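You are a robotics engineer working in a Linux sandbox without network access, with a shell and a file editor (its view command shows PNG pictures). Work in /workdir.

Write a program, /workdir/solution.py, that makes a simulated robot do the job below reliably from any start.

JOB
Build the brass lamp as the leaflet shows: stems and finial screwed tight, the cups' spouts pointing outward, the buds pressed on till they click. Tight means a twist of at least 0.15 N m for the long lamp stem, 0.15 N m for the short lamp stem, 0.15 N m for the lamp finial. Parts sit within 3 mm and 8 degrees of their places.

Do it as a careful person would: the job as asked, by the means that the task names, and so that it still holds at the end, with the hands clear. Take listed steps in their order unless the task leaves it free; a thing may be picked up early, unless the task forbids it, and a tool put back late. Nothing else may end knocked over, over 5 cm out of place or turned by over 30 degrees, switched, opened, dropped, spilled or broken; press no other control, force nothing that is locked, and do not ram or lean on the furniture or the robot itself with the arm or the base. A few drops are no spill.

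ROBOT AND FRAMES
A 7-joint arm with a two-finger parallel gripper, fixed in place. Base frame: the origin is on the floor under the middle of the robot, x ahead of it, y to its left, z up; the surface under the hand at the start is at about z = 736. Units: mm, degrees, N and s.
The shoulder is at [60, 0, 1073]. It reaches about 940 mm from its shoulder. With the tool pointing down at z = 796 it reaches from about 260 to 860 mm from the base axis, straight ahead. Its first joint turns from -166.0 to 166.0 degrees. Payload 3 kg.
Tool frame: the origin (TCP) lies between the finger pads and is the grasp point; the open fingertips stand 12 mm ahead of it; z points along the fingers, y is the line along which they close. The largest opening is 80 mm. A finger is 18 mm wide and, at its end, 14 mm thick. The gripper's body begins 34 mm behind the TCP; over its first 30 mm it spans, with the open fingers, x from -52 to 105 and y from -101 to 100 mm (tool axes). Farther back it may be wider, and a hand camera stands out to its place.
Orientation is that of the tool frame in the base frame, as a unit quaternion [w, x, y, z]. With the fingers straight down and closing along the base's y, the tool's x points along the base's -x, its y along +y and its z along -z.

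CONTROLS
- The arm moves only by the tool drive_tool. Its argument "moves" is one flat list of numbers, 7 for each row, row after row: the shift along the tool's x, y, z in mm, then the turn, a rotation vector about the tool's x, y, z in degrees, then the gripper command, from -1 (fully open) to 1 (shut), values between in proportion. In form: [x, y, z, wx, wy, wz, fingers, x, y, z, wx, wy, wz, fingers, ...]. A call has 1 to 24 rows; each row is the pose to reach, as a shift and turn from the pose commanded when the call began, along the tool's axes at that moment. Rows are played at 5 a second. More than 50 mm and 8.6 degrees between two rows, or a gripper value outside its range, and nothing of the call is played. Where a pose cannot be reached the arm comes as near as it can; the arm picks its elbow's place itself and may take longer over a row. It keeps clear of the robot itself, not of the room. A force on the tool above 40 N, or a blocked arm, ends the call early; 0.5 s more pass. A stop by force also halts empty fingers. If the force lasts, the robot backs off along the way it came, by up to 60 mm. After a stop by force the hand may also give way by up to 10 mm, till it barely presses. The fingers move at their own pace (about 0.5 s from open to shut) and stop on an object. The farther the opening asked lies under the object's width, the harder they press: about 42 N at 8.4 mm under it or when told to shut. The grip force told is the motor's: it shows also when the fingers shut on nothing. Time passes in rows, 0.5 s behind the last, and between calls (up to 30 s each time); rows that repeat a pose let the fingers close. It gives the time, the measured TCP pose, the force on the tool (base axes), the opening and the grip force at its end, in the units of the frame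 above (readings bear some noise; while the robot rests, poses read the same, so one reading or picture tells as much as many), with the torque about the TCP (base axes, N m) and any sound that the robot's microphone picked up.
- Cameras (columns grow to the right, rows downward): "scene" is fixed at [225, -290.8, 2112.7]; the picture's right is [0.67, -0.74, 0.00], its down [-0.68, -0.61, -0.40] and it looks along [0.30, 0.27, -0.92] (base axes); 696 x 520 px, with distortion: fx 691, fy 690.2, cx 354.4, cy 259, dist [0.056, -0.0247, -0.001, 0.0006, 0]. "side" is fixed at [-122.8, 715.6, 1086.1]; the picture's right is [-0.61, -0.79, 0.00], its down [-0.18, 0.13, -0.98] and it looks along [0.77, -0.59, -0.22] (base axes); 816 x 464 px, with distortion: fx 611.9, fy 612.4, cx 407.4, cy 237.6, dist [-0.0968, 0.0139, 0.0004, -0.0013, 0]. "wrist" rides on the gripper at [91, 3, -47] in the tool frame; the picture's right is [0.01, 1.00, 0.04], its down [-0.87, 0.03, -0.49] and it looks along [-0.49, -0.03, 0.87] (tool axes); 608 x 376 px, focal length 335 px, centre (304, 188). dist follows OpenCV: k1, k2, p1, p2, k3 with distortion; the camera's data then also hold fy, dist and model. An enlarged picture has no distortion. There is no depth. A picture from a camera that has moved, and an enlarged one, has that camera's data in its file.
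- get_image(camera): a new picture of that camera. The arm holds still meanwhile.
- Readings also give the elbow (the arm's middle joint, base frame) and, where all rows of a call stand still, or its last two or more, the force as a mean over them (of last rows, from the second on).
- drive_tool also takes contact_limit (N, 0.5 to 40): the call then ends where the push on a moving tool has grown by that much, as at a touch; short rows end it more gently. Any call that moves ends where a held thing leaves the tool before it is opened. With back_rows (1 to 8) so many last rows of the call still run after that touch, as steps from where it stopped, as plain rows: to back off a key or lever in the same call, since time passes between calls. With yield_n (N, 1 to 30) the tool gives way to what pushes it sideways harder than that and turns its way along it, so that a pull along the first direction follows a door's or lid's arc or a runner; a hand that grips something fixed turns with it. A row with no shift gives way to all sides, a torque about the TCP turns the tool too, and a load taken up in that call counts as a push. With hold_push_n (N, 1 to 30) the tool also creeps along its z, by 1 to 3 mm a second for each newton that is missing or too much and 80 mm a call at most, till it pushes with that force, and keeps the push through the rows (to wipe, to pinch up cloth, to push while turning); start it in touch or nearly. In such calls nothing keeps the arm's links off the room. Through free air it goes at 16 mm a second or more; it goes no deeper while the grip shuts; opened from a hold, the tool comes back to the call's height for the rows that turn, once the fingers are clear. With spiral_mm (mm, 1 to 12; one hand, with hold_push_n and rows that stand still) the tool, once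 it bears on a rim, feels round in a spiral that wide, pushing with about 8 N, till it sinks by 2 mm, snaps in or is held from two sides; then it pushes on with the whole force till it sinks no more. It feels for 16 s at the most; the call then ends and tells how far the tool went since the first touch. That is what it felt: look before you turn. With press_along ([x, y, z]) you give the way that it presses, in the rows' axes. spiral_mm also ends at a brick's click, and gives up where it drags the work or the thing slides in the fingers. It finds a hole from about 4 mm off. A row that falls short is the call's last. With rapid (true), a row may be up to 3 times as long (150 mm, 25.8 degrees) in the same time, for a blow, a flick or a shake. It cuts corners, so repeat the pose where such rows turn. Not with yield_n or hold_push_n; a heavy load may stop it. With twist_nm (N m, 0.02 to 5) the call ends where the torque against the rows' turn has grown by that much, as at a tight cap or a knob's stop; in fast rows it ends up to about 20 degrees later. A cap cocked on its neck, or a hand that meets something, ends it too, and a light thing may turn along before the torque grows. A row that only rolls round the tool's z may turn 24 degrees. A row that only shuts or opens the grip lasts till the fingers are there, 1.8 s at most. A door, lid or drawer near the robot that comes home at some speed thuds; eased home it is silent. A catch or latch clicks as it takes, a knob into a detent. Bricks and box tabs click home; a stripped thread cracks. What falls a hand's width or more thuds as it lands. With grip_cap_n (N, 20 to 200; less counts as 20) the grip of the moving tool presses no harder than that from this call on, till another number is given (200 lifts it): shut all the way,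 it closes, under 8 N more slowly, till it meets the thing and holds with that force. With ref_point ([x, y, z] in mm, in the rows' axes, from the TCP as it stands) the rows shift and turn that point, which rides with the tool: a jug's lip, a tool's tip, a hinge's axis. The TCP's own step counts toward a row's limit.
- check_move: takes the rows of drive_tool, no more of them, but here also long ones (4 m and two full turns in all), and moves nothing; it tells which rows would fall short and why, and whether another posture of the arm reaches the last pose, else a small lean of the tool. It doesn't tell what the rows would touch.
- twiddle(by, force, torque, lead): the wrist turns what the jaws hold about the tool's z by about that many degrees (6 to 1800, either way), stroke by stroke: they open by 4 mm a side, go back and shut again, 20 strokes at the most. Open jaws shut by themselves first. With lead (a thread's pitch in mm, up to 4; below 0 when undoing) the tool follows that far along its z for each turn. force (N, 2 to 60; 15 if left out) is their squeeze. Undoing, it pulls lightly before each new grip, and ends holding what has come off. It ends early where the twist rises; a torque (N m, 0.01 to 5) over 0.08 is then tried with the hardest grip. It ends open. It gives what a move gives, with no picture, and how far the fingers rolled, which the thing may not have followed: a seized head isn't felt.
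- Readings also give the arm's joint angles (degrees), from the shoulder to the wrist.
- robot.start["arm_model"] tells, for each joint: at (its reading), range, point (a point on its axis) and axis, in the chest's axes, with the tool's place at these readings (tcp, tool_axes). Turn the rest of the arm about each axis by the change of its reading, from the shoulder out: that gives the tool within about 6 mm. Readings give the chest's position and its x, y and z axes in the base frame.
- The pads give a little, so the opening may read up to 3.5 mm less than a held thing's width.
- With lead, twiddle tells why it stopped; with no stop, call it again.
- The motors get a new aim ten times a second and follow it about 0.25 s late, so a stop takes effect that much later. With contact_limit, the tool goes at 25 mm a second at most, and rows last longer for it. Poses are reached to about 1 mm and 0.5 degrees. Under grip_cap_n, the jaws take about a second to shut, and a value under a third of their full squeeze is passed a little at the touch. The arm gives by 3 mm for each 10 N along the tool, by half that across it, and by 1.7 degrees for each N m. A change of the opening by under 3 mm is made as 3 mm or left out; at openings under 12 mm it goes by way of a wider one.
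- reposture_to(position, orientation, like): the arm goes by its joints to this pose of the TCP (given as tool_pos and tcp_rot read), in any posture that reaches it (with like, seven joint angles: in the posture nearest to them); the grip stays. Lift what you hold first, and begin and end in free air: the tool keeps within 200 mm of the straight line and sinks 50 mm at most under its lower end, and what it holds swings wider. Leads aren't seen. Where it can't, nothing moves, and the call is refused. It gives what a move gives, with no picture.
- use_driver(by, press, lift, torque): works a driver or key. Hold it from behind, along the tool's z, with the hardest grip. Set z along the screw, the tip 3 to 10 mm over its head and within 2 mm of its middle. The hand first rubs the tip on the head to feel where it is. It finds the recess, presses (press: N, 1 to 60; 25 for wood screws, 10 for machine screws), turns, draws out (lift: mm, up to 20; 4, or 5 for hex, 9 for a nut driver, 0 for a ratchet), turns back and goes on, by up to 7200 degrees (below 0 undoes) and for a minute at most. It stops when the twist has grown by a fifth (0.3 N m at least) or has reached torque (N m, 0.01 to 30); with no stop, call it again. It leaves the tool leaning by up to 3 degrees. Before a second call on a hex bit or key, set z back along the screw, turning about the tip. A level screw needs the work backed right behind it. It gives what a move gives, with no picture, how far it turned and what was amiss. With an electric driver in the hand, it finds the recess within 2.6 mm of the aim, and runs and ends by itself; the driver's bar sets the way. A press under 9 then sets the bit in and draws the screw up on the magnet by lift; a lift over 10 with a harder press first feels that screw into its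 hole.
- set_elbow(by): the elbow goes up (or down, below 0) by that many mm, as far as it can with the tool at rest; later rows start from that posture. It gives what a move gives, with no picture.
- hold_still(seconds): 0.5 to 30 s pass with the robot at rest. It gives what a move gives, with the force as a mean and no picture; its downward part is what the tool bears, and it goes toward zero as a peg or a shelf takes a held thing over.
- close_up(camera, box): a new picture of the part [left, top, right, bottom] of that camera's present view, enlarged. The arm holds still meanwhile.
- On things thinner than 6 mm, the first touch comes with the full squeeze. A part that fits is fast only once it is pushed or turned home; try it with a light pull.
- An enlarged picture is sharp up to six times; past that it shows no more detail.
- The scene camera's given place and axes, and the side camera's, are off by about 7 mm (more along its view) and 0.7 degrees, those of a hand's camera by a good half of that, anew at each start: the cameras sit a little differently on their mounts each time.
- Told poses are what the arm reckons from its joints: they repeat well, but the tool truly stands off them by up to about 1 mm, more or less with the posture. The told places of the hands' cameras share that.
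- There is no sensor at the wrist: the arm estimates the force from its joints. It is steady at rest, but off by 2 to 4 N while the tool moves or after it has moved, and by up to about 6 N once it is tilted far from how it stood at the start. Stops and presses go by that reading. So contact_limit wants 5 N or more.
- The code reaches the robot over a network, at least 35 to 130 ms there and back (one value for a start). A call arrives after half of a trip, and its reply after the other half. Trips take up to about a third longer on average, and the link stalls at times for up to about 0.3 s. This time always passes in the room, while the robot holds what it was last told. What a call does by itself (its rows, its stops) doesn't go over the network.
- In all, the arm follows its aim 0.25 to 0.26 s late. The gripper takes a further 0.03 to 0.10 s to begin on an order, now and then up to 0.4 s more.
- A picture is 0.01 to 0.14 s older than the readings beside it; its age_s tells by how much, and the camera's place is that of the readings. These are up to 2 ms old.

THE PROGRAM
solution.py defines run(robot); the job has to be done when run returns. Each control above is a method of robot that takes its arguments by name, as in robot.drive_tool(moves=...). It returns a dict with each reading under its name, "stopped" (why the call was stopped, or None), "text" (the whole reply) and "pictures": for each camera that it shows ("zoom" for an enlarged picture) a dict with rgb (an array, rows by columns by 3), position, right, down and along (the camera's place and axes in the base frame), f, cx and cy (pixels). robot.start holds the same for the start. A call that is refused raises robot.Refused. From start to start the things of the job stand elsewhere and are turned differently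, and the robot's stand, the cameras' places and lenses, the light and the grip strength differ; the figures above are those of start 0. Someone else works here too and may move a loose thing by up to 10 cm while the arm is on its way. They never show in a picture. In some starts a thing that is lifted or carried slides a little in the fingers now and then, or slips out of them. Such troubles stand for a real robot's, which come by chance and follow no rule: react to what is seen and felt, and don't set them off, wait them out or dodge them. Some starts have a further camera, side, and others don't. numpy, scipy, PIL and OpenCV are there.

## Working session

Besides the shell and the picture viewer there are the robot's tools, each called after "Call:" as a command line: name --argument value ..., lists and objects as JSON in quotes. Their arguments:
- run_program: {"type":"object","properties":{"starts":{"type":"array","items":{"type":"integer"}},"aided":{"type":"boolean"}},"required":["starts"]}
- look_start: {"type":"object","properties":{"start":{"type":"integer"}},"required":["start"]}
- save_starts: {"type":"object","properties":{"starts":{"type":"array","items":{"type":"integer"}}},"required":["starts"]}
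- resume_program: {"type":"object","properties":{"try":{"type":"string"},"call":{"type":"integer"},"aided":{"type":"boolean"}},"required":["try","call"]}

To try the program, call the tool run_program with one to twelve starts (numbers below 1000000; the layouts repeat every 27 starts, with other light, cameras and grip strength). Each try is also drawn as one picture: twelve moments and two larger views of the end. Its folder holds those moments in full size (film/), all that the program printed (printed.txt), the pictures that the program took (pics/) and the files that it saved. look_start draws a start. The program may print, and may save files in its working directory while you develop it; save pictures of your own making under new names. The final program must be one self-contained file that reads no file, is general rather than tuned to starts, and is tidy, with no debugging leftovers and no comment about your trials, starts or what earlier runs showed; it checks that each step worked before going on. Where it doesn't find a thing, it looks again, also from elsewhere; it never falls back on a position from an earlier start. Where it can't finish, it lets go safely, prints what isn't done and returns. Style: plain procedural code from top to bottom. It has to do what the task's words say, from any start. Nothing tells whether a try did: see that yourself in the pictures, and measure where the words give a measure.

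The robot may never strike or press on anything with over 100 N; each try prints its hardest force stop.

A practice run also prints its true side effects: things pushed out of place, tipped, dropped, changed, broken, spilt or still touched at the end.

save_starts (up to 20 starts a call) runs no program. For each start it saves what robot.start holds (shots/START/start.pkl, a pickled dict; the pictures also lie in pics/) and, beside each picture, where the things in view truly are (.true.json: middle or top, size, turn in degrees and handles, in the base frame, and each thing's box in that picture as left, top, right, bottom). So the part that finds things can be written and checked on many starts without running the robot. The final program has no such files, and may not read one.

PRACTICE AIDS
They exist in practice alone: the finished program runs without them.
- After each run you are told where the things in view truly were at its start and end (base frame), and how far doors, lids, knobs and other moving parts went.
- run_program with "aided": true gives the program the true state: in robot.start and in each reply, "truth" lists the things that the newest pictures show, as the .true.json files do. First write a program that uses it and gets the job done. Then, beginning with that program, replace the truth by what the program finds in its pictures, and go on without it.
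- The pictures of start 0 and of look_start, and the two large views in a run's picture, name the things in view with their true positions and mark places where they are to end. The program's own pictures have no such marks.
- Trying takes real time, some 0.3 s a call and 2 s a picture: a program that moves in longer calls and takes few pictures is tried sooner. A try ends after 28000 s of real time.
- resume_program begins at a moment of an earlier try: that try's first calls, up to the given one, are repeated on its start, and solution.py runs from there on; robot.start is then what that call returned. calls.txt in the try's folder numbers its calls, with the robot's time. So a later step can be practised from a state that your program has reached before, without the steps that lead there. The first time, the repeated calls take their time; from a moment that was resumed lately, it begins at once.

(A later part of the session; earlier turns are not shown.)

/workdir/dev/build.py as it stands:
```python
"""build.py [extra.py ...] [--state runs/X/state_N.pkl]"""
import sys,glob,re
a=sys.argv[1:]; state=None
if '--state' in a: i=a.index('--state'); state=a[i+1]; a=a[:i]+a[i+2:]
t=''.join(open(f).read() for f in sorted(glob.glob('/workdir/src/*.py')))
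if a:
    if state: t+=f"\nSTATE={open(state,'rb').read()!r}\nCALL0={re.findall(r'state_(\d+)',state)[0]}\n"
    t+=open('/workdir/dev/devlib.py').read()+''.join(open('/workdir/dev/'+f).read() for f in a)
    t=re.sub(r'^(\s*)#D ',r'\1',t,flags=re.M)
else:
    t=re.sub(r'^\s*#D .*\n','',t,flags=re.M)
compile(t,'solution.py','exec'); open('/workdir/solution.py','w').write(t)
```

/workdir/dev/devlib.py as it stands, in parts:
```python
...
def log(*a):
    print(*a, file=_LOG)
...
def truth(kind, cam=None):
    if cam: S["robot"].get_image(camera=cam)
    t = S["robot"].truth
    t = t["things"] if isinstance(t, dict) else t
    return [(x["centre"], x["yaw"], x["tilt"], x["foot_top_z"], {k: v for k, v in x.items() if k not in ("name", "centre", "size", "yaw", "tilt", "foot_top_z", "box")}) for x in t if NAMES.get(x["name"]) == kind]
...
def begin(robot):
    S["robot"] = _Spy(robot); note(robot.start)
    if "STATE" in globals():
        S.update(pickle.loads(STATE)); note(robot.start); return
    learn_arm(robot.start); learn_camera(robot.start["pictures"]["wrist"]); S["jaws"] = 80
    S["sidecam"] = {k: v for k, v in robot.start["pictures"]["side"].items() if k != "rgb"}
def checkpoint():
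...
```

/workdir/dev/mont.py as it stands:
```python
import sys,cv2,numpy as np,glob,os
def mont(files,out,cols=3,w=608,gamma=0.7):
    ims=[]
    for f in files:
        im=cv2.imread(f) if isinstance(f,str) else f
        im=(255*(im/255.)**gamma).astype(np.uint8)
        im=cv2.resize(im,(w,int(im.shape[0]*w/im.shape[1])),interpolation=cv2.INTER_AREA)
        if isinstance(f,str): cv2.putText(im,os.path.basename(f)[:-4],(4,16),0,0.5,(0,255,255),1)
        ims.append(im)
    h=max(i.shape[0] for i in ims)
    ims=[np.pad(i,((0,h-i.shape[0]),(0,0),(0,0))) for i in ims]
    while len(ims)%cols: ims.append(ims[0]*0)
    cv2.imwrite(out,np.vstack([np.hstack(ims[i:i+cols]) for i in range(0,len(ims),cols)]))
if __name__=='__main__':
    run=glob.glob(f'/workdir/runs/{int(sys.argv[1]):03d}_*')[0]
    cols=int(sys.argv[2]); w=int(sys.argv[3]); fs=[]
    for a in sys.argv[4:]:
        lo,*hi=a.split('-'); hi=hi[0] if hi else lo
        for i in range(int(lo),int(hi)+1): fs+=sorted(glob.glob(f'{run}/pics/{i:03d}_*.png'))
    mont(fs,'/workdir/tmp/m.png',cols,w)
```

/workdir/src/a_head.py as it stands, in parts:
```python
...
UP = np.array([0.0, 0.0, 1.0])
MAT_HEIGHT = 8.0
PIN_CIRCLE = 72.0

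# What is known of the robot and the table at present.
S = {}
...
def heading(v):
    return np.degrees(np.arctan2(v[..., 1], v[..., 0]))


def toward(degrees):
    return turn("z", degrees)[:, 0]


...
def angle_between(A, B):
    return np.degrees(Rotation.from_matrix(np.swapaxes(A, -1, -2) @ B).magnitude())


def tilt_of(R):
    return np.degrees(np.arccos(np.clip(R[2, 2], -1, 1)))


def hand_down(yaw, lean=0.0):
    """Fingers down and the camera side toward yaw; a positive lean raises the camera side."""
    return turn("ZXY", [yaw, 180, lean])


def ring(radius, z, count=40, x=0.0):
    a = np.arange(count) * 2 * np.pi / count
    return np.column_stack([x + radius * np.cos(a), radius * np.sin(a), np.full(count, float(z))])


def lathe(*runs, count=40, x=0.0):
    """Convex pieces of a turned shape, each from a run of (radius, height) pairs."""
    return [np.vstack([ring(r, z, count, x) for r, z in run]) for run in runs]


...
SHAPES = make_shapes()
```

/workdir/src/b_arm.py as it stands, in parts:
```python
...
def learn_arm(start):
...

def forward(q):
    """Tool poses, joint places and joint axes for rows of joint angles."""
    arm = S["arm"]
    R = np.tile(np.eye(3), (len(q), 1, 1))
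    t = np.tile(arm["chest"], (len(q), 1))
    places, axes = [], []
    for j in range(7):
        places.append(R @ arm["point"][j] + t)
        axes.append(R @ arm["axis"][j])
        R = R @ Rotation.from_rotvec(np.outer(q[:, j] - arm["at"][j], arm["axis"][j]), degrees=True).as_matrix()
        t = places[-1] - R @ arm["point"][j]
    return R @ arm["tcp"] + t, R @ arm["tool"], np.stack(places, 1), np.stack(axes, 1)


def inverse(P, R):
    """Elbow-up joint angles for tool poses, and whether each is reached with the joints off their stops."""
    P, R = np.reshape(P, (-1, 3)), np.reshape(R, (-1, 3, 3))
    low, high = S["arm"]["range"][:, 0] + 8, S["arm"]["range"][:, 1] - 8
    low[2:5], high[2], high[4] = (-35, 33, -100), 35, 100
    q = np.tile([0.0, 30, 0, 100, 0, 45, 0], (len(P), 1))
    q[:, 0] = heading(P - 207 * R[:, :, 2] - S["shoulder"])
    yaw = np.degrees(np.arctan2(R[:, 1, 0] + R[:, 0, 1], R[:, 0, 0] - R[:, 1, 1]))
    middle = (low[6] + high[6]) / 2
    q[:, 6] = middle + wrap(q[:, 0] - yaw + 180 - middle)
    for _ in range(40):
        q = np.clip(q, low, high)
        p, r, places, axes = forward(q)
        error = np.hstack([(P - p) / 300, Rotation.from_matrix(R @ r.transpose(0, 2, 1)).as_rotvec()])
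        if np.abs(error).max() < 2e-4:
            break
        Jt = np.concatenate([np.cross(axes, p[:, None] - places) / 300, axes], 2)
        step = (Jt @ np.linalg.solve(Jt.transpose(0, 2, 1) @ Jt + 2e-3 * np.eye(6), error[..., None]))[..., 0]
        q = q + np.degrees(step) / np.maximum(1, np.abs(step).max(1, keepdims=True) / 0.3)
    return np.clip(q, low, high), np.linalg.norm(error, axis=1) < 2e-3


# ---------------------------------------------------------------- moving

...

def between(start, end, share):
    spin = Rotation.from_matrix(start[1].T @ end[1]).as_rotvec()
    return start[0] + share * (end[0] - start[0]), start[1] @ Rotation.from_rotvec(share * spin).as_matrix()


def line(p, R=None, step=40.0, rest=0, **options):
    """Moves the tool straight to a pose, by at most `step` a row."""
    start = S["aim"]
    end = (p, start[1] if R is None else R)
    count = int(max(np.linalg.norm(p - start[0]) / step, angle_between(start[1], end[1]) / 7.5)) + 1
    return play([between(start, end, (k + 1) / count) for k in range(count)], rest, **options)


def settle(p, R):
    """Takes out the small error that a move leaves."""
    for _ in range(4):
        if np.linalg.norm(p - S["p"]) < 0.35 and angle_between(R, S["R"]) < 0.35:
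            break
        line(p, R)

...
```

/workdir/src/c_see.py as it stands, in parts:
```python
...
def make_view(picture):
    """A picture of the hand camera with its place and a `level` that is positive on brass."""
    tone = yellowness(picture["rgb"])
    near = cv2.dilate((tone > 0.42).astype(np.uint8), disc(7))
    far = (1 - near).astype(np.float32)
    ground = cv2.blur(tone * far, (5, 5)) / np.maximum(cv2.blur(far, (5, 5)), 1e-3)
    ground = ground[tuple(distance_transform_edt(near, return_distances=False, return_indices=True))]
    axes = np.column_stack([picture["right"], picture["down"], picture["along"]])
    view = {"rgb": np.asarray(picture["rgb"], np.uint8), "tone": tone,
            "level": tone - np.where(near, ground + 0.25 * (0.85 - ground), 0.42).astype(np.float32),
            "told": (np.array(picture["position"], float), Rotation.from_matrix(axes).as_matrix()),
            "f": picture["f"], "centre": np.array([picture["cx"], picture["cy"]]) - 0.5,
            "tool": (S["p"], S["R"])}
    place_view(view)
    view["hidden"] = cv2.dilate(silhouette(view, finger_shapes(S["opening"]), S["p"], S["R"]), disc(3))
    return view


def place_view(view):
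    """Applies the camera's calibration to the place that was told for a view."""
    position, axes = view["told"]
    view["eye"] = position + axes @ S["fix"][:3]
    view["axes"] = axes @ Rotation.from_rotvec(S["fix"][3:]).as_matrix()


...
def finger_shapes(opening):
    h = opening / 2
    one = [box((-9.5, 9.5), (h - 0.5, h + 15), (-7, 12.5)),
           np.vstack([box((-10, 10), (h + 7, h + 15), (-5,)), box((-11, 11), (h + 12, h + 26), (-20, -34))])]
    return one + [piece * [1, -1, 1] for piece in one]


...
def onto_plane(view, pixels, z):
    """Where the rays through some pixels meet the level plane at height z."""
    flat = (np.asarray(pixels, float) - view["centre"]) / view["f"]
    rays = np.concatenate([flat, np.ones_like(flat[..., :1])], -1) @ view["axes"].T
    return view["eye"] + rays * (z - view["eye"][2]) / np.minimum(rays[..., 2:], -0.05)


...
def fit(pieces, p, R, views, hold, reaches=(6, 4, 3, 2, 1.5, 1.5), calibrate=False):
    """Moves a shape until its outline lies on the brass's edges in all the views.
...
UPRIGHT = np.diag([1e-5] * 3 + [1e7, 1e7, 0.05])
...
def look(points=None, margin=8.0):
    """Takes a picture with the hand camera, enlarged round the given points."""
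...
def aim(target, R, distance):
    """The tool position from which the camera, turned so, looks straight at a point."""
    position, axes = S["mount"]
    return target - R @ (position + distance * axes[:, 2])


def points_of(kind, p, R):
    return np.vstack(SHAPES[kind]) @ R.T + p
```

```bash
cd /workdir && python3 - <<'E'
t=open('src/a_head.py').read()
t=t.replace('''MAT_HEIGHT = 8.0
PIN_CIRCLE = 72.0
''','''MAT_HEIGHT = 8
PIN_CIRCLE = 72.0
''')
t=t.replace('''def ring(''','''def between(start, end, share):
    spin = Rotation.from_matrix(start[1].T @ end[1]).as_rotvec()
    return start[0] + share * (end[0] - start[0]), start[1] @ Rotation.from_rotvec(share * spin).as_matrix()


def placed(points, p, R):
    """Points of a frame as they lie with that frame at one pose, or at each of many."""
    return points @ np.swapaxes(R, -1, -2) + p[..., None, :]


def box(xs, ys, zs):
    return np.array([[x, y, z] for z in zs for y in ys for x in xs], float)


def disc(radius):
    return cv2.getStructuringElement(cv2.MORPH_ELLIPSE, (2 * radius + 1, 2 * radius + 1))


def ring(''')
t+='''

def pieces_of(part):
    return [placed(piece, part["p"], part["R"]) for piece in SHAPES[part["kind"]]]


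def points_of(part):
    return np.vstack(pieces_of(part))


def middle_of(part):
    return part["p"] + part["R"][:, 2] * np.vstack(SHAPES[part["kind"]])[:, 2].max() / 2
'''
open('src/a_head.py','w').write(t)

t=open('src/b_arm.py').read()
t=t[:t.index('# ---------------------------------------------------------------- moving')]
t=t.replace('def inverse(P, R):','def inverse(P, R, near=None):')
t=t.replace('''    low, high = S["arm"]["range"][:, 0] + 8, S["arm"]["range"][:, 1] - 8
    low[2:5], high[2], high[4] = (-35, 33, -100), 35, 100
''','''    spare = np.array([8, 8, 139, 27, 64, 8, 16])
    low, high = S["arm"]["range"][:, 0] + spare, S["arm"]["range"][:, 1] - spare
    high[3] += 17
''')
t=t.replace('''    for _ in range(40):
''','''    if near is not None:
        q[:] = near
    for _ in range(40):
''')
t=t.replace('''    spare = np.array([8, 8, 139, 27, 64, 8, 16])
    low, high = S["arm"]["range"][:, 0] + spare, S["arm"]["range"][:, 1] - spare
    high[3] += 17
''','''    low = np.maximum(S["arm"]["range"][:, 0] + [8, 8, 8, 27, 8, 8, 16], [-360, -360, -25, -360, -100, -360, -360])
    high = np.minimum(S["arm"]["range"][:, 1] - [8, 8, 8, 10, 8, 8, 16], [360, 360, 25, 360, 100, 360, 360])
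''')
t=t.replace('''def forward(q):''','''def bearing(p):
    return heading(p[..., :2] - S["shoulder"][:2])


def reach_of(p):
    return np.linalg.norm(p[..., :2] - S["shoulder"][:2], axis=-1)


def forward(q):''')
t+='''def finger_blocks(opening, shut_to=None):
    """The fingers in the tool frame, with the room they sweep as they shut to a width."""
    h = opening / 2
    inner = h if shut_to is None else shut_to / 2
    one = [box((-9, 9), (inner, h + 14), (12, -7)),
           np.vstack([box((-9, 9), (inner + 7, h + 14), (-5,)), box((-11, 11), (inner + 12, h + 26), (-20,))]),
           box((-11, 11), (inner + 12, h + 26), (-20, -34))]
    return one + [block * [1, -1, 1] for block in one]


def skin(blocks, spacing):
    """Points all over the faces of some eight-cornered blocks."""
    points = []
    for block in blocks:
        corners = block.reshape(2, 2, 2, 3)
        shares = [np.linspace(0, 1, int(np.linalg.norm(np.diff(corners, axis=k), axis=-1).max() / spacing) + 2)
                  for k in range(3)]
        grid = np.einsum("ai,bj,ck,abcd->ijkd", *[np.array([1 - s, s]) for s in shares], corners)
        outside = np.ones(grid.shape[:3], bool)
        outside[1:-1, 1:-1, 1:-1] = False
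        points.append(grid[outside])
    return np.vstack(points)


# The gripper's body, its plug, the camera and the camera's bracket, in the tool frame.
HAND = skin([np.vstack([box((-22, 22), (-102, 102), (-34,)), box((-32, 32), (-102, 102), (-98,))]),
             box((-53, -29), (-22, 22), (-45, -81)),
             np.array([[x, y, z] for y in (-14, 17) for x, z in ((75, -64), (98, -47), (89, -82), (112, -67))], float),
             np.vstack([box((30,), (-10, 13), (-90, -105)), box((80,), (-10, 13), (-66, -80))])], 10)


def wrist_points(q):
    """Points on the underside of the wrist and the forearm, for rows of joint angles."""
    p, R, places, axes = forward(q)
    centres = [p - back * R[:, :, 2] for back in (145, 200, 245)]
    centres += [places[:, 5] - back * axes[:, 4] + aside * axes[:, 5]
                for back, aside in ((0, 0), (0, 80), (90, 20), (90, 70), (180, 0), (180, 45), (270, 0))]
    ball = np.vstack([ring(44, -30, 12), ring(24, -52, 7), [[0, 0, -57]]])
    return (np.stack(centres, 1)[:, :, None] + ball).reshape(len(q), -1, 3)


# ---------------------------------------------------------------- the map of heights over the table

CELL = 1.5
GRID = 1400
WALL = 255
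CROWN = 112


def cells(points):
    return (points[..., :2] - S["shoulder"][:2]) / CELL + GRID / 2


def at_cells(grid, points):
    index = np.clip(cells(points) + 0.5, 0, GRID - 1).astype(np.int32)
    return grid[index[..., 1], index[..., 0]]


def cell_places(mask):
    flat = (np.argwhere(mask)[:, ::-1] - GRID / 2) * CELL + S["shoulder"][:2]
    return np.column_stack([flat, np.full(len(flat), S["table"])])


def blank():
    return np.zeros((GRID, GRID), np.uint8)


def distance_to(mask):
    return CELL * cv2.distanceTransform((mask == 0).astype(np.uint8), cv2.DIST_L2, 5)


def stamped(pieces):
    """A map that holds, under each convex piece, the height of its top."""
    heights = blank()
    for piece in sorted(pieces, key=lambda piece: piece[:, 2].max()):
        top = int(np.clip(np.ceil(piece[:, 2].max() - S["table"]), 1, WALL))
        cv2.fillConvexPoly(heights, cv2.convexHull(np.round(cells(piece)).astype(np.int32)), top)
    return heights


def draw_map(without=None, finished=False):
    """Maps what the hand has to keep off. The lamp's crown has a layer of its own, as there is room beneath it."""
    pieces = [piece for part in S["parts"] if part is not without for piece in pieces_of(part)] + S["bumps"]
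    crown = []
    if S["lamp"]:
        lamp = pieces_of(S["lamp"])
        if finished:
            lamp += [S["lamp"]["p"] + piece for piece in lathe([(45, 55)], [(15, 0), (15, 207)], [(104, 158)])]
        for piece in lamp:
            (crown if piece[:, 2].min() > S["table"] + CROWN else pieces).append(piece)
    S["map"] = {0: (np.maximum.reduce([S["floor"], S["fixtures"], S["walls"], stamped(pieces)]), stamped(crown))}


def headroom(points, gap, beneath=False):
    """How far each set of points stays above everything that lies within `gap` beside them."""
    if gap not in S["map"]:
        S["map"][gap] = [cv2.dilate(layer, disc(round(gap / CELL))) for layer in S["map"][0]]
    low, crown = S["map"][gap]
    z = points[..., 2] - S["table"]
    top = np.maximum(at_cells(low, points), at_cells(crown, points) * ((z > CROWN - gap) | (not beneath)))
    return np.where(top == WALL, -1, z - top).min(-1)


def hand_fits(P, R, fingers, gap=1.5, beneath=False):
    return ((headroom(placed(fingers, P, R), gap, beneath) > 0.8)
            & (headroom(placed(HAND, P, R), 2 * gap + 4.5, beneath) > 4.5))


def arm_fits(P, R):
    """Joint angles for tool poses, and whether the arm gets there with its wrist clear."""
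    q, reached = inverse(P, R)
    return q, reached & (headroom(wrist_points(q), 21) > 10)


# ---------------------------------------------------------------- moving

def note(reply):
    """Keeps the readings of a reply."""
    w, x, y, z = reply["tcp_rot"]
    S["p"] = np.array(reply["tool_pos"], float)
    S["R"] = Rotation.from_quat([x, y, z, w]).as_matrix()
    S["aim"] = (S["p"], S["R"])
    S["q"] = np.array(reply["joint angles"], float)
    S["opening"] = reply["opening"]
    S["heard"] += str(reply.get("heard") or "")
    return reply


def play(poses, rest=0, **options):
    """Drives through the poses and stands still for `rest` more rows.

    Rows count from the commanded pose, which isn't told: S["aim"] follows it, corrected by the readings.
    """
    poses = list(poses) + [poses[-1]] * rest
    fingers = np.clip(1 - S["jaws"] / 40, -1, 1)
    for first in range(0, len(poses), 24):
        p0, R0 = S["aim"]
        rows = []
        for p, R in poses[first:first + 24]:
            rows += [*(R0.T @ (p - p0)), *Rotation.from_matrix(R0.T @ R).as_rotvec(degrees=True), fingers]
        reply = note(S["robot"].drive_tool(moves=[float(v) for v in rows], **options))
        if S["held"] and S["opening"] < 8:
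            raise RuntimeError(f"the {S['held']['kind']} left the fingers")
        if reply["stopped"] and not options:
            raise RuntimeError(f"a move was cut short: {reply['stopped']}")
        if reply["stopped"]:
            break
        if np.linalg.norm(S["p"] - p) < 4 and angle_between(S["R"], R) < 2 and "hold_push_n" not in options:
            S["aim"] = between((p, R), (S["p"], S["R"]), 0.35 if np.linalg.norm(p - p0) > 2 else 0)
    return reply


def rows_between(start, end, step=40.0):
    count = int(max(np.linalg.norm(end[0] - start[0]) / step, angle_between(start[1], end[1]) / 7.5)) + 1
    return [between(start, end, (k + 1) / count) for k in range(count)]


def line(p, R=None, step=40.0, rest=0, **options):
    """Moves the tool straight to a pose, by at most `step` a row."""
    return play(rows_between(S["aim"], (p, S["aim"][1] if R is None else R), step), rest, **options)


def feel_to(p, R=None, step=5.0):
    """Moves straight and slowly, and tells whether a touch ended the move."""
    return bool(line(p, R, step, contact_limit=7)["stopped"])


def set_jaws(opening):
    S["jaws"] = opening
    play([S["aim"]], rest=1)


def route(p, R, z):
    """Rows that go up to a height, across as the joints would and down to a pose; None if that way isn't free."""
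    p0, R0 = S["aim"]
    first = inverse(np.append(p0[:2], max(p0[2], z)), R0, S["q"])[0]
    last = inverse(np.append(p[:2], max(p[2], z)), R)[0]
    q = first + np.linspace(0, 1, 800)[:, None] * (last - first)
    P, Q = forward(q)[:2]
    steps = np.maximum(np.linalg.norm(np.diff(P, axis=0), axis=1) / 45, angle_between(Q[:-1], Q[1:]) / 7.5)
    rows = np.append(0, np.cumsum(steps))
    stops = np.searchsorted(rows, np.linspace(0, rows[-1], 2 * int(rows[-1]) + 3))
    body = [HAND, skin(finger_blocks(max(S["jaws"], S["opening"])), 10)]
    if S["held"]:
        body.append(points_of(S["held"])[::3])
    if (headroom(placed(np.vstack(body), P[stops], Q[stops]), 21).min() < 18
            or headroom(wrist_points(q[stops]), 21).min() < 20):
        return None
    across = [(P[i], Q[i]) for i in stops[::2]]
    return rows_between((p0, R0), across[0]) + across[1:] + rows_between(across[-1], (p, R))


def travel(p, R):
    """Goes to a pose by the lowest free way."""
    for height in (0, 80, 130, 190, 250, 300, 350):
        poses = route(p, R, S["table"] + height)
        if poses:
            break
    else:
        raise RuntimeError("the hand finds no free way")
    play(poses)
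    if abs(S["q"][2]) > 25:
        note(S["robot"].set_elbow(by=300))
        line(p, R)
    if np.linalg.norm(S["p"] - p) > 5 or angle_between(S["R"], R) > 3:
        raise RuntimeError("the arm fell short of a pose")
'''
open('src/b_arm.py','w').write(t)

t=open('src/c_see.py').read()
def cut(t,name):
    a=t.index('def '+name+'('); b=t.find('\n\n\n',a)
    return t[:a]+t[b+3:] if b>0 else t[:a].rstrip('\n')+'\n'
for n in ('disc','box','finger_shapes','points_of'): t=cut(t,n)
t=t.replace('''finger_shapes(S["opening"]), S["p"], S["R"]), disc(3))''','''finger_blocks(S["opening"]), S["p"], S["R"]), disc(int(view["f"] / 70)))''')
t=t.replace('''    ground = ground[tuple(distance_transform_edt(near, return_distances=False, return_indices=True))]
''','''    ground = cv2.dilate(ground[tuple(distance_transform_edt(near, return_distances=False, return_indices=True))], disc(7))
''')
open('src/c_see.py','w').write(t)
E
cat > src/d_find.py <<'E'


# ---------------------------------------------------------------- finding things

def blueness(rgb):
    soft = cv2.GaussianBlur(np.asarray(rgb, np.float32), (0, 0), 0.8)
    return np.log((soft[..., 2] + 4) / (soft[..., 0] + 4))


def mat_bearings(picture):
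    """The directions, right and left, between which the scene camera shows the blue mats."""
    view = {"eye": np.array(picture["position"], float), "f": picture["f"],
            "axes": np.column_stack([picture["right"], picture["down"], picture["along"]]),
            "centre": np.array([picture["cx"], picture["cy"]])}
    blue = blueness(picture["rgb"])
    mask = cv2.erode((blue > np.median(blue) + 0.5).astype(np.uint8), disc(3))
    points = onto_plane(view, np.argwhere(mask)[:, ::-1], S["table"])
    points = points[(reach_of(points) > 330) & (reach_of(points) < 950)]
    return np.percentile(bearing(points), [2, 98]) if len(points) > 100 else bearing(S["p"]) + np.array([-25, 25])


def table_point(azimuth, reach):
    return np.append(S["shoulder"][:2], S["table"]) + reach * toward(azimuth)


def go_and_look(target, pitch, distance, around=0, points=None):
    """Looks at a place from a direction, from farther off where need be. Gives a list of one view or none."""
    R = hand_down(bearing(target) + 180 + around, tilt_of(S["mount"][1]) - pitch)
    for extra in (0, 45, 90):
        p = aim(target, R, distance + extra)
        if arm_fits(p, R)[1][0] and headroom(placed(np.vstack([HAND, *finger_blocks(80, 0)]), p, R), 21) > 25:
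            travel(p, R)
            return [look(points, 15)]
    return []


def look_over(targets):
    """Views of some places on the table, the nearest place first."""
    targets, views, last = list(targets), [], S["p"]
    while targets:
        last = targets.pop(int(np.argmin([np.linalg.norm(target - last) for target in targets])))
        views += go_and_look(last, np.interp(reach_of(last), [400, 590, 750, 900], [5, 20, 33, 50]), 300)
    return views


def lookouts(near_mats):
    """Places, a picture's overlap apart, that lie this near to the mats or between them."""
    targets = np.array([table_point(azimuth, reach) for reach in (420, 580, 740)
                        for azimuth in bearing(S["lamp"]["p"]) + np.degrees(np.arange(-4.5, 5) * 160 / reach)])
    return targets[at_cells(S["off mats"], targets) < near_mats]
E
cat > dev/x5.py <<'E'
def run(robot):
    S.update(heard="",held=None,parts=[],bumps=[],lamp=None,table=740.,jaws=80)
    begin(robot); S.update(floor=blank(),fixtures=blank(),walls=blank()); draw_map()
    a0,a1=mat_bearings(robot.start["pictures"]["scene"]); log(a0,a1)
    A=np.linspace(a0+10,a1-10,6)
    if abs(bearing(S["p"])-a0)>abs(bearing(S["p"])-a1): A=A[::-1]
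    wide=[v for a in A for v in go_and_look(table_point(a,730),52,490)]
    T=robot.start["truth"]; T=T["things"] if isinstance(T,dict) else T
    F=truth("foot","side")[0]; F=np.array([*F[0][:2],F[3][0]]); T=S["robot"].truth
    S["lamp"]={"kind":"foot","p":F,"R":np.eye(3)}; draw_map(); V=[]
    for around,pitch,d in ((0,48,260),(-75,33,220),(0,4,240),(0,33,380),(80,10,230),(160,33,220)):
        V+=go_and_look(F,pitch,d,around,points_of(S["lamp"]))
    F,_=fit(SHAPES["foot"],F,np.eye(3),V,UPRIGHT,(12,10,8,6,4,3,2,1.5,1.5),True); S["table"]=F[2]; S["lamp"]["p"]=F
    log("foot",F,len(V),S["fix"][:3],np.degrees(S["fix"][3:]))
    pts=[]
    for v in wide:
        place_view(v); b=blueness(v["rgb"]); m=cv2.erode((b>0.55).astype(np.uint8),disc(3)); P=onto_plane(v,np.argwhere(m)[:,::-1],F[2]+8); pts.append(P[reach_of(P)<950])
    S["off mats"]=distance_to(stamped([np.vstack(pts)]))
    near=look_over(lookouts(70))
    slim=lambda V:[{k:x for k,x in v.items() if k not in("tone","level","hidden")} for v in V]
    pickle.dump((slim(wide),slim(V),slim(near),T,{k:v for k,v in S.items() if k not in("robot","map","floor","fixtures","walls","off mats")}),open("survey.pkl","wb"))
E
cd dev && python3 - <<'E'
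from off import *
for n in range(30):
    st=pickle.load(open(f'../shots/{n}/start.pkl','rb')); learn_arm(st); S['table']=740
    T=json.load(open(f'../shots/{n}/pics/000_side.true.json')); T=T['things'] if isinstance(T,dict) else T
    f=[bearing(np.array(t['centre'])) for t in T if t['name']=='lamp foot']
    print(n,np.round(mat_bearings(st['pictures']['scene'])-(f[0] if f else np.nan)),round(float(np.median(blueness(st['pictures']['scene']['rgb']))),2),end='; ')
print(len(HAND))
E
```

```text
0 [-37.  35.] -0.05; 1 [-36.  37.] -0.01; 2 [-34.  36.] -0.25; 3 [-32.  33.] -0.18; 4 [-32.  32.] 0.1; 5 [-37.  34.] -0.1; 6 [-35.  34.] -0.09; 7 [-34.  34.] -0.17; 8 [-36.  26.] -0.13; 9 [-32.  38.] -0.21; 10 [-37.  36.] -0.17; 11 [-37.  32.] -0.17; 12 [-33.  28.] -0.03; 13 [-33.  36.] -0.16; 14 [-31.  35.] -0.13; 15 [-30.  45.] -0.2; 16 [-37.  35.] -0.1; 17 [-36.  31.] -0.14; 18 [-38.  39.] -0.06; 19 [-36.  35.] -0.2; 20 [-34.  31.] -0.14; 21 [-37.  36.] 0.03; 22 [-32.  32.] -0.11; 23 [-40.  32.] -0.11; 24 [-39.  33.] -0.24; 25 [-34.  39.] -0.09; 26 [-36.  40.] -0.12; 27 [-38.  34.] -0.07; 28 [-32.  39.] -0.2; 29 [-33.  39.] -0.16; 926
```

```bash
cd /workdir && python3 - <<'E'
t=open('dev/devlib.py').read()
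t=t.replace('''    S["sidecam"] = {k: v for k, v in robot.start["pictures"]["side"].items() if k != "rgb"}''','''    S["sidecam"] = {k: v for k, v in robot.start["pictures"].get("side", {}).items() if k != "rgb"}''')
open('dev/devlib.py','w').write(t)
t=open('dev/x5.py').read()
t=t.replace('F=truth("foot","side")[0];','F=(truth("foot","side" if S["sidecam"] else "scene") or truth("foot","scene"))[0];')
open('dev/x5.py','w').write(t)
E
python3 dev/build.py x5.py
```

```text
(no output)
```

Call:
run_program --starts '[2,4,7,18,21,24]' --aided true

```text
start 2: the program ran to its end; ended at 61 s after 54 calls; force stops 0; side effects: none; picture: runs/013_start2/film.png
truly, at the start (base frame, mm): lamp foot middle [537.0, -364.0, 773.0], turned 57.0 degrees; round drip dish middle [515.0, -606.0, 755.0], turned 51.0 degrees; five-armed lamp branch middle [766.0, -93.0, 763.0], turned -134.0 degrees; five-lipped oil bowl middle [450.0, -773.0, 756.0], turned 168.0 degrees; spouted oil cup middle [351.0, -440.0, 755.0], turned 60.0 degrees; spouted oil cup middle [184.0, -517.0, 747.0], turned 70.0 degrees; spouted oil cup middle [226.0, -610.0, 755.0], turned 60.0 degrees; spouted oil cup middle [426.0, -495.0, 755.0], turned 44.0 degrees; spouted oil cup middle [324.0, -627.0, 755.0], turned 9.0 degrees; long lamp stem middle [529.0, -232.0, 755.0], turned 81.0 degrees; short lamp stem middle [625.0, -242.0, 760.0], turned 55.0 degrees; lamp finial middle [781.0, -263.0, 761.0], turned 148.0 degrees; lamp bud middle [448.0, -406.0, 747.0], turned 115.0 degrees; lamp bud middle [374.0, -749.0, 755.0], turned 33.0 degrees; lamp bud middle [389.0, -698.0, 755.0], turned 22.0 degrees; lamp bud middle [304.0, -695.0, 755.0], turned -122.0 degrees
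truly, at the end (base frame, mm): lamp foot middle [537.0, -364.0, 773.0], turned 57.0 degrees; round drip dish middle [515.0, -606.0, 755.0], turned 51.0 degrees; five-armed lamp branch middle [766.0, -93.0, 763.0], turned -134.0 degrees; five-lipped oil bowl middle [450.0, -773.0, 756.0], turned 168.0 degrees; spouted oil cup middle [351.0, -440.0, 755.0], turned 60.0 degrees; spouted oil cup middle [184.0, -517.0, 747.0], turned 70.0 degrees; spouted oil cup middle [226.0, -610.0, 755.0], turned 60.0 degrees; spouted oil cup middle [426.0, -495.0, 755.0], turned 44.0 degrees; spouted oil cup middle [324.0, -627.0, 755.0], turned 9.0 degrees; long lamp stem middle [529.0, -232.0, 755.0], turned 81.0 degrees; short lamp stem middle [625.0, -242.0, 760.0], turned 55.0 degrees; lamp finial middle [781.0, -263.0, 761.0], turned 148.0 degrees; lamp bud middle [448.0, -406.0, 747.0], turned 115.0 degrees; lamp bud middle [374.0, -749.0, 755.0], turned 33.0 degrees; lamp bud middle [389.0, -698.0, 755.0], turned 22.0 degrees; lamp bud middle [304.0, -695.0, 755.0], turned -122.0 degrees

start 4: the program ran to its end; ended at 58 s after 52 calls; force stops 0; side effects: none; picture: runs/013_start4/film.png
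truly, at the start (base frame, mm): lamp foot middle [470.0, 503.0, 771.0], turned 127.0 degrees; round drip dish middle [710.0, 450.0, 753.0], turned 131.0 degrees; five-armed lamp branch middle [304.0, 794.0, 760.0], turned 72.0 degrees; five-lipped oil bowl middle [822.0, 325.0, 754.0], turned -5.0 degrees; spouted oil cup middle [445.0, 250.0, 745.0], turned 126.0 degrees; spouted oil cup middle [565.0, 174.0, 745.0], turned -76.0 degrees; spouted oil cup middle [781.0, 159.0, 745.0], turned -19.0 degrees; spouted oil cup middle [587.0, 297.0, 753.0], turned -21.0 degrees; spouted oil cup middle [656.0, 237.0, 753.0], turned -30.0 degrees; long lamp stem middle [293.0, 587.0, 761.0], turned 43.0 degrees; short lamp stem middle [328.0, 655.0, 782.0], turned 88.0 degrees; lamp finial middle [524.0, 615.0, 751.0], turned 175.0 degrees; lamp bud middle [633.0, 426.0, 756.0], turned 131.0 degrees; lamp bud middle [511.0, 372.0, 753.0], turned 80.0 degrees; lamp bud middle [645.0, 352.0, 753.0], turned 49.0 degrees; lamp bud middle [756.0, 256.0, 753.0], turned -111.0 degrees
truly, at the end (base frame, mm): lamp foot middle [470.0, 503.0, 771.0], turned 127.0 degrees; round drip dish middle [710.0, 450.0, 753.0], turned 131.0 degrees; five-armed lamp branch middle [304.0, 794.0, 760.0], turned 72.0 degrees; five-lipped oil bowl middle [822.0, 325.0, 754.0], turned -5.0 degrees; spouted oil cup middle [445.0, 250.0, 745.0], turned 126.0 degrees; spouted oil cup middle [565.0, 174.0, 745.0], turned -76.0 degrees; spouted oil cup middle [781.0, 159.0, 745.0], turned -19.0 degrees; spouted oil cup middle [587.0, 297.0, 753.0], turned -21.0 degrees; spouted oil cup middle [656.0, 237.0, 753.0], turned -30.0 degrees; long lamp stem middle [293.0, 587.0, 761.0], turned 43.0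 degrees; short lamp stem middle [328.0, 655.0, 782.0], turned 88.0 degrees; lamp finial middle [524.0, 615.0, 751.0], turned 175.0 degrees; lamp bud middle [633.0, 426.0, 756.0], turned 131.0 degrees; lamp bud middle [511.0, 372.0, 753.0], turned 80.0 degrees; lamp bud middle [645.0, 352.0, 753.0], turned 49.0 degrees; lamp bud middle [756.0, 256.0, 753.0], turned -111.0 degrees

start 7: the program ran to its end; ended at 60 s after 54 calls; force stops 0; side effects: none; picture: runs/013_start7/film.png
truly, at the start (base frame, mm): lamp foot middle [595.0, 57.0, 771.0], turned 8.0 degrees; round drip dish middle [800.0, -107.0, 754.0], turned 97.0 degrees; five-armed lamp branch middle [602.0, 449.0, 761.0], turned 89.0 degrees; five-lipped oil bowl middle [870.0, -299.0, 754.0], turned 21.0 degrees; spouted oil cup middle [548.0, -134.0, 750.0], turned -72.0 degrees; spouted oil cup middle [570.0, -367.0, 745.0], turned 31.0 degrees; spouted oil cup middle [570.0, -253.0, 753.0], turned -155.0 degrees; spouted oil cup middle [667.0, -130.0, 753.0], turned -106.0 degrees; spouted oil cup middle [669.0, -382.0, 745.0], turned -126.0 degrees; long lamp stem middle [528.0, 196.0, 761.0], turned 174.0 degrees; short lamp stem middle [635.0, 251.0, 782.0], turned 101.0 degrees; lamp finial middle [674.0, 219.0, 760.0], turned -22.0 degrees; lamp bud middle [722.0, -85.0, 757.0], turned 97.0 degrees; lamp bud middle [608.0, -65.0, 754.0], turned 84.0 degrees; lamp bud middle [531.0, -84.0, 746.0], turned -77.0 degrees; lamp bud middle [740.0, -234.0, 757.0], turned 97.0 degrees
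truly, at the end (base frame, mm): lamp foot middle [595.0, 57.0, 771.0], turned 8.0 degrees; round drip dish middle [800.0, -107.0, 754.0], turned 97.0 degrees; five-armed lamp branch middle [602.0, 449.0, 761.0], turned 89.0 degrees; five-lipped oil bowl middle [870.0, -299.0, 754.0], turned 21.0 degrees; spouted oil cup middle [548.0, -134.0, 750.0], turned -72.0 degrees; spouted oil cup middle [570.0, -367.0, 745.0], turned 31.0 degrees; spouted oil cup middle [570.0, -253.0, 753.0], turned -155.0 degrees; spouted oil cup middle [667.0, -130.0, 753.0], turned -106.0 degrees; spouted oil cup middle [669.0, -382.0, 745.0], turned -126.0 degrees; long lamp stem middle [528.0, 196.0, 761.0], turned 174.0 degrees; short lamp stem middle [635.0, 251.0, 782.0], turned 101.0 degrees; lamp finial middle [674.0, 219.0, 760.0], turned -22.0 degrees; lamp bud middle [722.0, -85.0, 757.0], turned 97.0 degrees; lamp bud middle [608.0, -65.0, 754.0], turned 84.0 degrees; lamp bud middle [531.0, -84.0, 746.0], turned -77.0 degrees; lamp bud middle [740.0, -234.0, 757.0], turned 97.0 degrees

start 18: the program ran to its end; ended at 64 s after 62 calls; force stops 0; side effects: none; picture: runs/013_start18/film.png
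truly, at the start (base frame, mm): lamp foot middle [585.0, 42.0, 781.0], turned -168.0 degrees; round drip dish middle [727.0, -142.0, 764.0], turned 90.0 degrees; five-armed lamp branch middle [640.0, 440.0, 771.0], turned 53.0 degrees; five-lipped oil bowl middle [766.0, -303.0, 764.0], turned -38.0 degrees; spouted oil cup middle [514.0, -148.0, 763.0], turned 77.0 degrees; spouted oil cup middle [561.0, -237.0, 763.0], turned 156.0 degrees; spouted oil cup middle [500.0, -249.0, 763.0], turned 135.0 degrees; spouted oil cup middle [389.0, -114.0, 755.0], turned 132.0 degrees; spouted oil cup middle [583.0, -399.0, 755.0], turned -125.0 degrees; long lamp stem middle [458.0, 278.0, 763.0], turned -94.0 degrees; short lamp stem middle [616.0, 264.0, 769.0], turned 46.0 degrees; lamp finial middle [744.0, 209.0, 770.0], turned -71.0 degrees; lamp bud middle [574.0, -112.0, 764.0], turned 60.0 degrees; lamp bud middle [658.0, -318.0, 764.0], turned 2.0 degrees; lamp bud middle [491.0, -50.0, 756.0], turned 103.0 degrees; lamp bud middle [651.0, -261.0, 767.0], turned 90.0 degrees
truly, at the end (base frame, mm): lamp foot middle [585.0, 42.0, 781.0], turned -168.0 degrees; round drip dish middle [727.0, -142.0, 764.0], turned 90.0 degrees; five-armed lamp branch middle [640.0, 440.0, 771.0], turned 53.0 degrees; five-lipped oil bowl middle [766.0, -303.0, 764.0], turned -38.0 degrees; spouted oil cup middle [514.0, -148.0, 763.0], turned 77.0 degrees; spouted oil cup middle [561.0, -237.0, 763.0], turned 156.0 degrees; spouted oil cup middle [500.0, -249.0, 763.0], turned 135.0 degrees; spouted oil cup middle [389.0, -114.0, 755.0], turned 132.0 degrees; spouted oil cup middle [583.0, -399.0, 755.0], turned -125.0 degrees; long lamp stem middle [458.0, 278.0, 763.0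], turned -94.0 degrees; short lamp stem middle [616.0, 264.0, 769.0], turned 46.0 degrees; lamp finial middle [744.0, 209.0, 770.0], turned -71.0 degrees; lamp bud middle [574.0, -112.0, 764.0], turned 60.0 degrees; lamp bud middle [658.0, -318.0, 764.0], turned 2.0 degrees; lamp bud middle [491.0, -50.0, 756.0], turned 103.0 degrees; lamp bud middle [651.0, -261.0, 767.0], turned 90.0 degrees

start 21: the program ran to its end; ended at 66 s after 56 calls; force stops 0; side effects: none; picture: runs/013_start21/film.png
truly, at the start (base frame, mm): lamp foot middle [536.0, 184.0, 771.0], turned 119.0 degrees; round drip dish middle [781.0, 40.0, 753.0], turned 105.0 degrees; five-armed lamp branch middle [561.0, 555.0, 760.0], turned -122.0 degrees; five-lipped oil bowl middle [816.0, -92.0, 754.0], turned 105.0 degrees; spouted oil cup middle [598.0, -87.0, 753.0], turned -9.0 degrees; spouted oil cup middle [456.0, -128.0, 745.0], turned -39.0 degrees; spouted oil cup middle [539.0, -230.0, 745.0], turned 151.0 degrees; spouted oil cup middle [633.0, 15.0, 753.0], turned 165.0 degrees; spouted oil cup middle [728.0, -241.0, 745.0], turned -153.0 degrees; long lamp stem middle [423.0, 347.0, 752.0], turned -95.0 degrees; short lamp stem middle [551.0, 359.0, 782.0], turned -124.0 degrees; lamp finial middle [752.0, 251.0, 751.0], turned 47.0 degrees; lamp bud middle [683.0, -81.0, 753.0], turned 48.0 degrees; lamp bud middle [713.0, 3.0, 756.0], turned 105.0 degrees; lamp bud middle [726.0, -46.0, 756.0], turned 105.0 degrees; lamp bud middle [902.0, -135.0, 748.0], turned 15.0 degrees
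truly, at the end (base frame, mm): lamp foot middle [536.0, 184.0, 771.0], turned 119.0 degrees; round drip dish middle [781.0, 40.0, 753.0], turned 105.0 degrees; five-armed lamp branch middle [561.0, 555.0, 760.0], turned -122.0 degrees; five-lipped oil bowl middle [816.0, -92.0, 754.0], turned 105.0 degrees; spouted oil cup middle [598.0, -87.0, 753.0], turned -9.0 degrees; spouted oil cup middle [456.0, -128.0, 745.0], turned -39.0 degrees; spouted oil cup middle [539.0, -230.0, 745.0], turned 151.0 degrees; spouted oil cup middle [633.0, 15.0, 753.0], turned 165.0 degrees; spouted oil cup middle [728.0, -241.0, 745.0], turned -153.0 degrees; long lamp stem middle [423.0, 347.0, 752.0], turned -95.0 degrees; short lamp stem middle [551.0, 359.0, 782.0], turned -124.0 degrees; lamp finial middle [752.0, 251.0, 751.0], turned 47.0 degrees; lamp bud middle [683.0, -81.0, 753.0], turned 48.0 degrees; lamp bud middle [713.0, 3.0, 756.0], turned 105.0 degrees; lamp bud middle [726.0, -46.0, 756.0], turned 105.0 degrees; lamp bud middle [902.0, -135.0, 748.0], turned 15.0 degrees

start 24: the program ran to its end; ended at 63 s after 58 calls; force stops 0; side effects: none; picture: runs/013_start24/film.png
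truly, at the start (base frame, mm): lamp foot middle [609.0, -12.0, 776.0], turned -180.0 degrees; round drip dish middle [719.0, -227.0, 758.0], turned 81.0 degrees; five-armed lamp branch middle [719.0, 327.0, 765.0], turned 83.0 degrees; five-lipped oil bowl middle [727.0, -438.0, 759.0], turned -145.0 degrees; spouted oil cup middle [556.0, -236.0, 758.0], turned 129.0 degrees; spouted oil cup middle [360.0, -388.0, 750.0], turned 5.0 degrees; spouted oil cup middle [349.0, -235.0, 750.0], turned 142.0 degrees; spouted oil cup middle [452.0, -230.0, 750.0], turned -46.0 degrees; spouted oil cup middle [442.0, -442.0, 750.0], turned -78.0 degrees; long lamp stem middle [560.0, 119.0, 766.0], turned -110.0 degrees; short lamp stem middle [659.0, 157.0, 763.0], turned 93.0 degrees; lamp finial middle [767.0, 159.0, 764.0], turned 54.0 degrees; lamp bud middle [588.0, -182.0, 758.0], turned 176.0 degrees; lamp bud middle [562.0, -135.0, 758.0], turned 38.0 degrees; lamp bud middle [497.0, -154.0, 758.0], turned 159.0 degrees; lamp bud middle [571.0, -378.0, 758.0], turned -55.0 degrees
truly, at the end (base frame, mm): lamp foot middle [609.0, -12.0, 776.0], turned -180.0 degrees; round drip dish middle [719.0, -227.0, 758.0], turned 81.0 degrees; five-armed lamp branch middle [719.0, 327.0, 765.0], turned 83.0 degrees; five-lipped oil bowl middle [727.0, -438.0, 759.0], turned -145.0 degrees; spouted oil cup middle [556.0, -236.0, 758.0], turned 129.0 degrees; spouted oil cup middle [360.0, -388.0, 750.0], turned 5.0 degrees; spouted oil cup middle [349.0, -235.0, 750.0], turned 142.0 degrees; spouted oil cup middle [452.0, -230.0, 750.0], turned -46.0 degrees; spouted oil cup middle [442.0, -442.0, 750.0], turned -78.0 degrees; long lamp stem middle [560.0, 119.0,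 766.0], turned -110.0 degrees; short lamp stem middle [659.0, 157.0, 763.0], turned 93.0 degrees; lamp finial middle [767.0, 159.0, 764.0], turned 54.0 degrees; lamp bud middle [588.0, -182.0, 758.0], turned 176.0 degrees; lamp bud middle [562.0, -135.0, 758.0], turned 38.0 degrees; lamp bud middle [497.0, -154.0, 758.0], turned 159.0 degrees; lamp bud middle [571.0, -378.0, 758.0], turned -55.0 degrees
```

```bash
cd /workdir
grep -h -E "^foot|set_elbow" runs/013_*/log.txt | cut -c1-210; grep -h -B1 -A1 set_elbow runs/013_start21/log.txt | cut -c1-200 | head -4
cat >> dev/off.py <<'E'
NAMES = {"lamp foot": "foot", "round drip dish": "dish", "five-armed lamp branch": "branch", "five-lipped oil bowl": "bowl", "spouted oil cup": "cup", "long lamp stem": "long stem", "short lamp stem": "short stem", "lamp finial": "finial", "lamp bud": "bud"}
def revive(v):
    S['p'],S['R']=v['tool']; A=v['told'][1]
    return make_view(dict(rgb=v['rgb'],position=v['told'][0],right=A[:,0],down=A[:,1],along=A[:,2],f=v['f'],cx=v['centre'][0]+.5,cy=v['centre'][1]+.5))
def load_survey(n):
    w,c,near,T,st=pickle.load(open(f'/workdir/runs/013_start{n}/survey.pkl','rb')); S.clear(); S.update(st)
    return [revive(v) for v in w],[revive(v) for v in c],[revive(v) for v in near],(T['things'] if isinstance(T,dict) else T)
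E
cd dev && python3 - <<'E'
from off import *
w,c,n,T=load_survey(7); print(len(w),len(c),len(n))
mont([v['rgb'][...,::-1] for v in w[::2]+n],'../tmp/m.png',5,320)
E
```

```text
foot [584.85  41.77 748.82] 6 [-0.58  0.53 -1.95] [-0.01 -0.47 -0.08]
  #44 set_elbow by=300 -> t=48.5 p=[455.7,395.1,965.9] F=[-1.8,-0.2,-0.4] T=[0.03,-0.13,-0.1] op=80.1 gf=0.2 q=[19,17,27,111,-8,66,6] out of reach,approached as far as the arm can=row 1
  #48 set_elbow by=300 -> t=52.0 p=[502.9,503.3,955.9] F=[-2.0,0.2,-0.3] T=[0.01,-0.11,-0.05] op=80.1 gf=0.1 q=[40,27,9,97,-5,55,3] out of reach,approached as far as the arm can=row 1
foot [ 537.51 -364.26  740.86] 6 [-3.12 -1.3   2.37] [ 0.24  0.07 -0.12]
  #10 set_elbow by=300 -> t=9.9 p=[395.6,292.7,1018.7] F=[-1.0,0.5,-0.3] T=[0.02,-0.15,-0.02] op=80.0 gf=0.2 q=[33,-20,7,153,3,31,2] out of reach,approached as far as the arm can=row 1
foot [535.94 184.29 737.82] 6 [2.34 0.69 0.31] [ 0.05 -0.54 -0.05]
  #2 set_elbow by=300 -> t=3.2 p=[458.1,-196.5,1031.1] F=[0.3,0.8,2.1] T=[-0.17,0.17,-0.09] op=79.9 gf=0.1 q=[-8,-24,-19,155,-20,27,18] out of reach,approached as far as the arm can=row 1
foot [608.32 -12.76 742.31] 6 [-0.44  1.03  2.66] [-0.37 -0.05  0.14]
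  #25 set_elbow by=300 -> t=27.8 p=[497.3,511.2,872.1] F=[0.4,-0.5,0.3] T=[0.02,0.04,0.12] op=80.0 gf=0.0 q=[35,36,16,98,-13,47,-153] out of reach,approached as far as the arm can=row 1
foot [470.13 502.49 737.79] 6 [ 0.08 -1.56  0.04] [-0.28  0.34 -0.09]
  #50 set_elbow by=300 -> t=57.3 p=[606.2,117.6,949.3] F=[0.7,0.5,-0.3] T=[0.06,0.06,-0.06] op=80.0 gf=0.0 q=[35,19,-25,111,8,65,-5] out of reach,approached as far as the arm can=row 1
foot [595.44  56.44 739.16] 6 [ 2.78  2.07 -1.57] [ 0.08 -0.12  0.21]
  #9 drive_tool n=4 to=[13.5,81.7,-4.0,-3.0,0.0,-10.2,-1.0] -> t=8.5 p=[395.4,293.0,1019.0] F=[1.4,-0.4,-0.4] T=[0.14,0.02,-0.01] op=80.0 gf=0.2 q=[15,-22,27,153,16,32,-6]
  #10 set_elbow by=300 -> t=9.9 p=[395.6,292.7,1018.7] F=[-1.0,0.5,-0.3] T=[0.02,-0.15,-0.02] op=80.0 gf=0.2 q=[33,-20,7,153,3,31,2] out of reach,approached as far as the arm can=row 1
  #11 drive_tool n=1 to=[-0.4,0.1,-0.1,0.3,-0.2,0.0,-1.0] -> t=10.7 p=[395.5,292.8,1018.8] F=[-1.0,0.2,-0.3] T=[0.07,-0.12,-0.07] op=80.0 gf=0.1 q=[33,-20,8,153,2,30,3]
6 6 14
```

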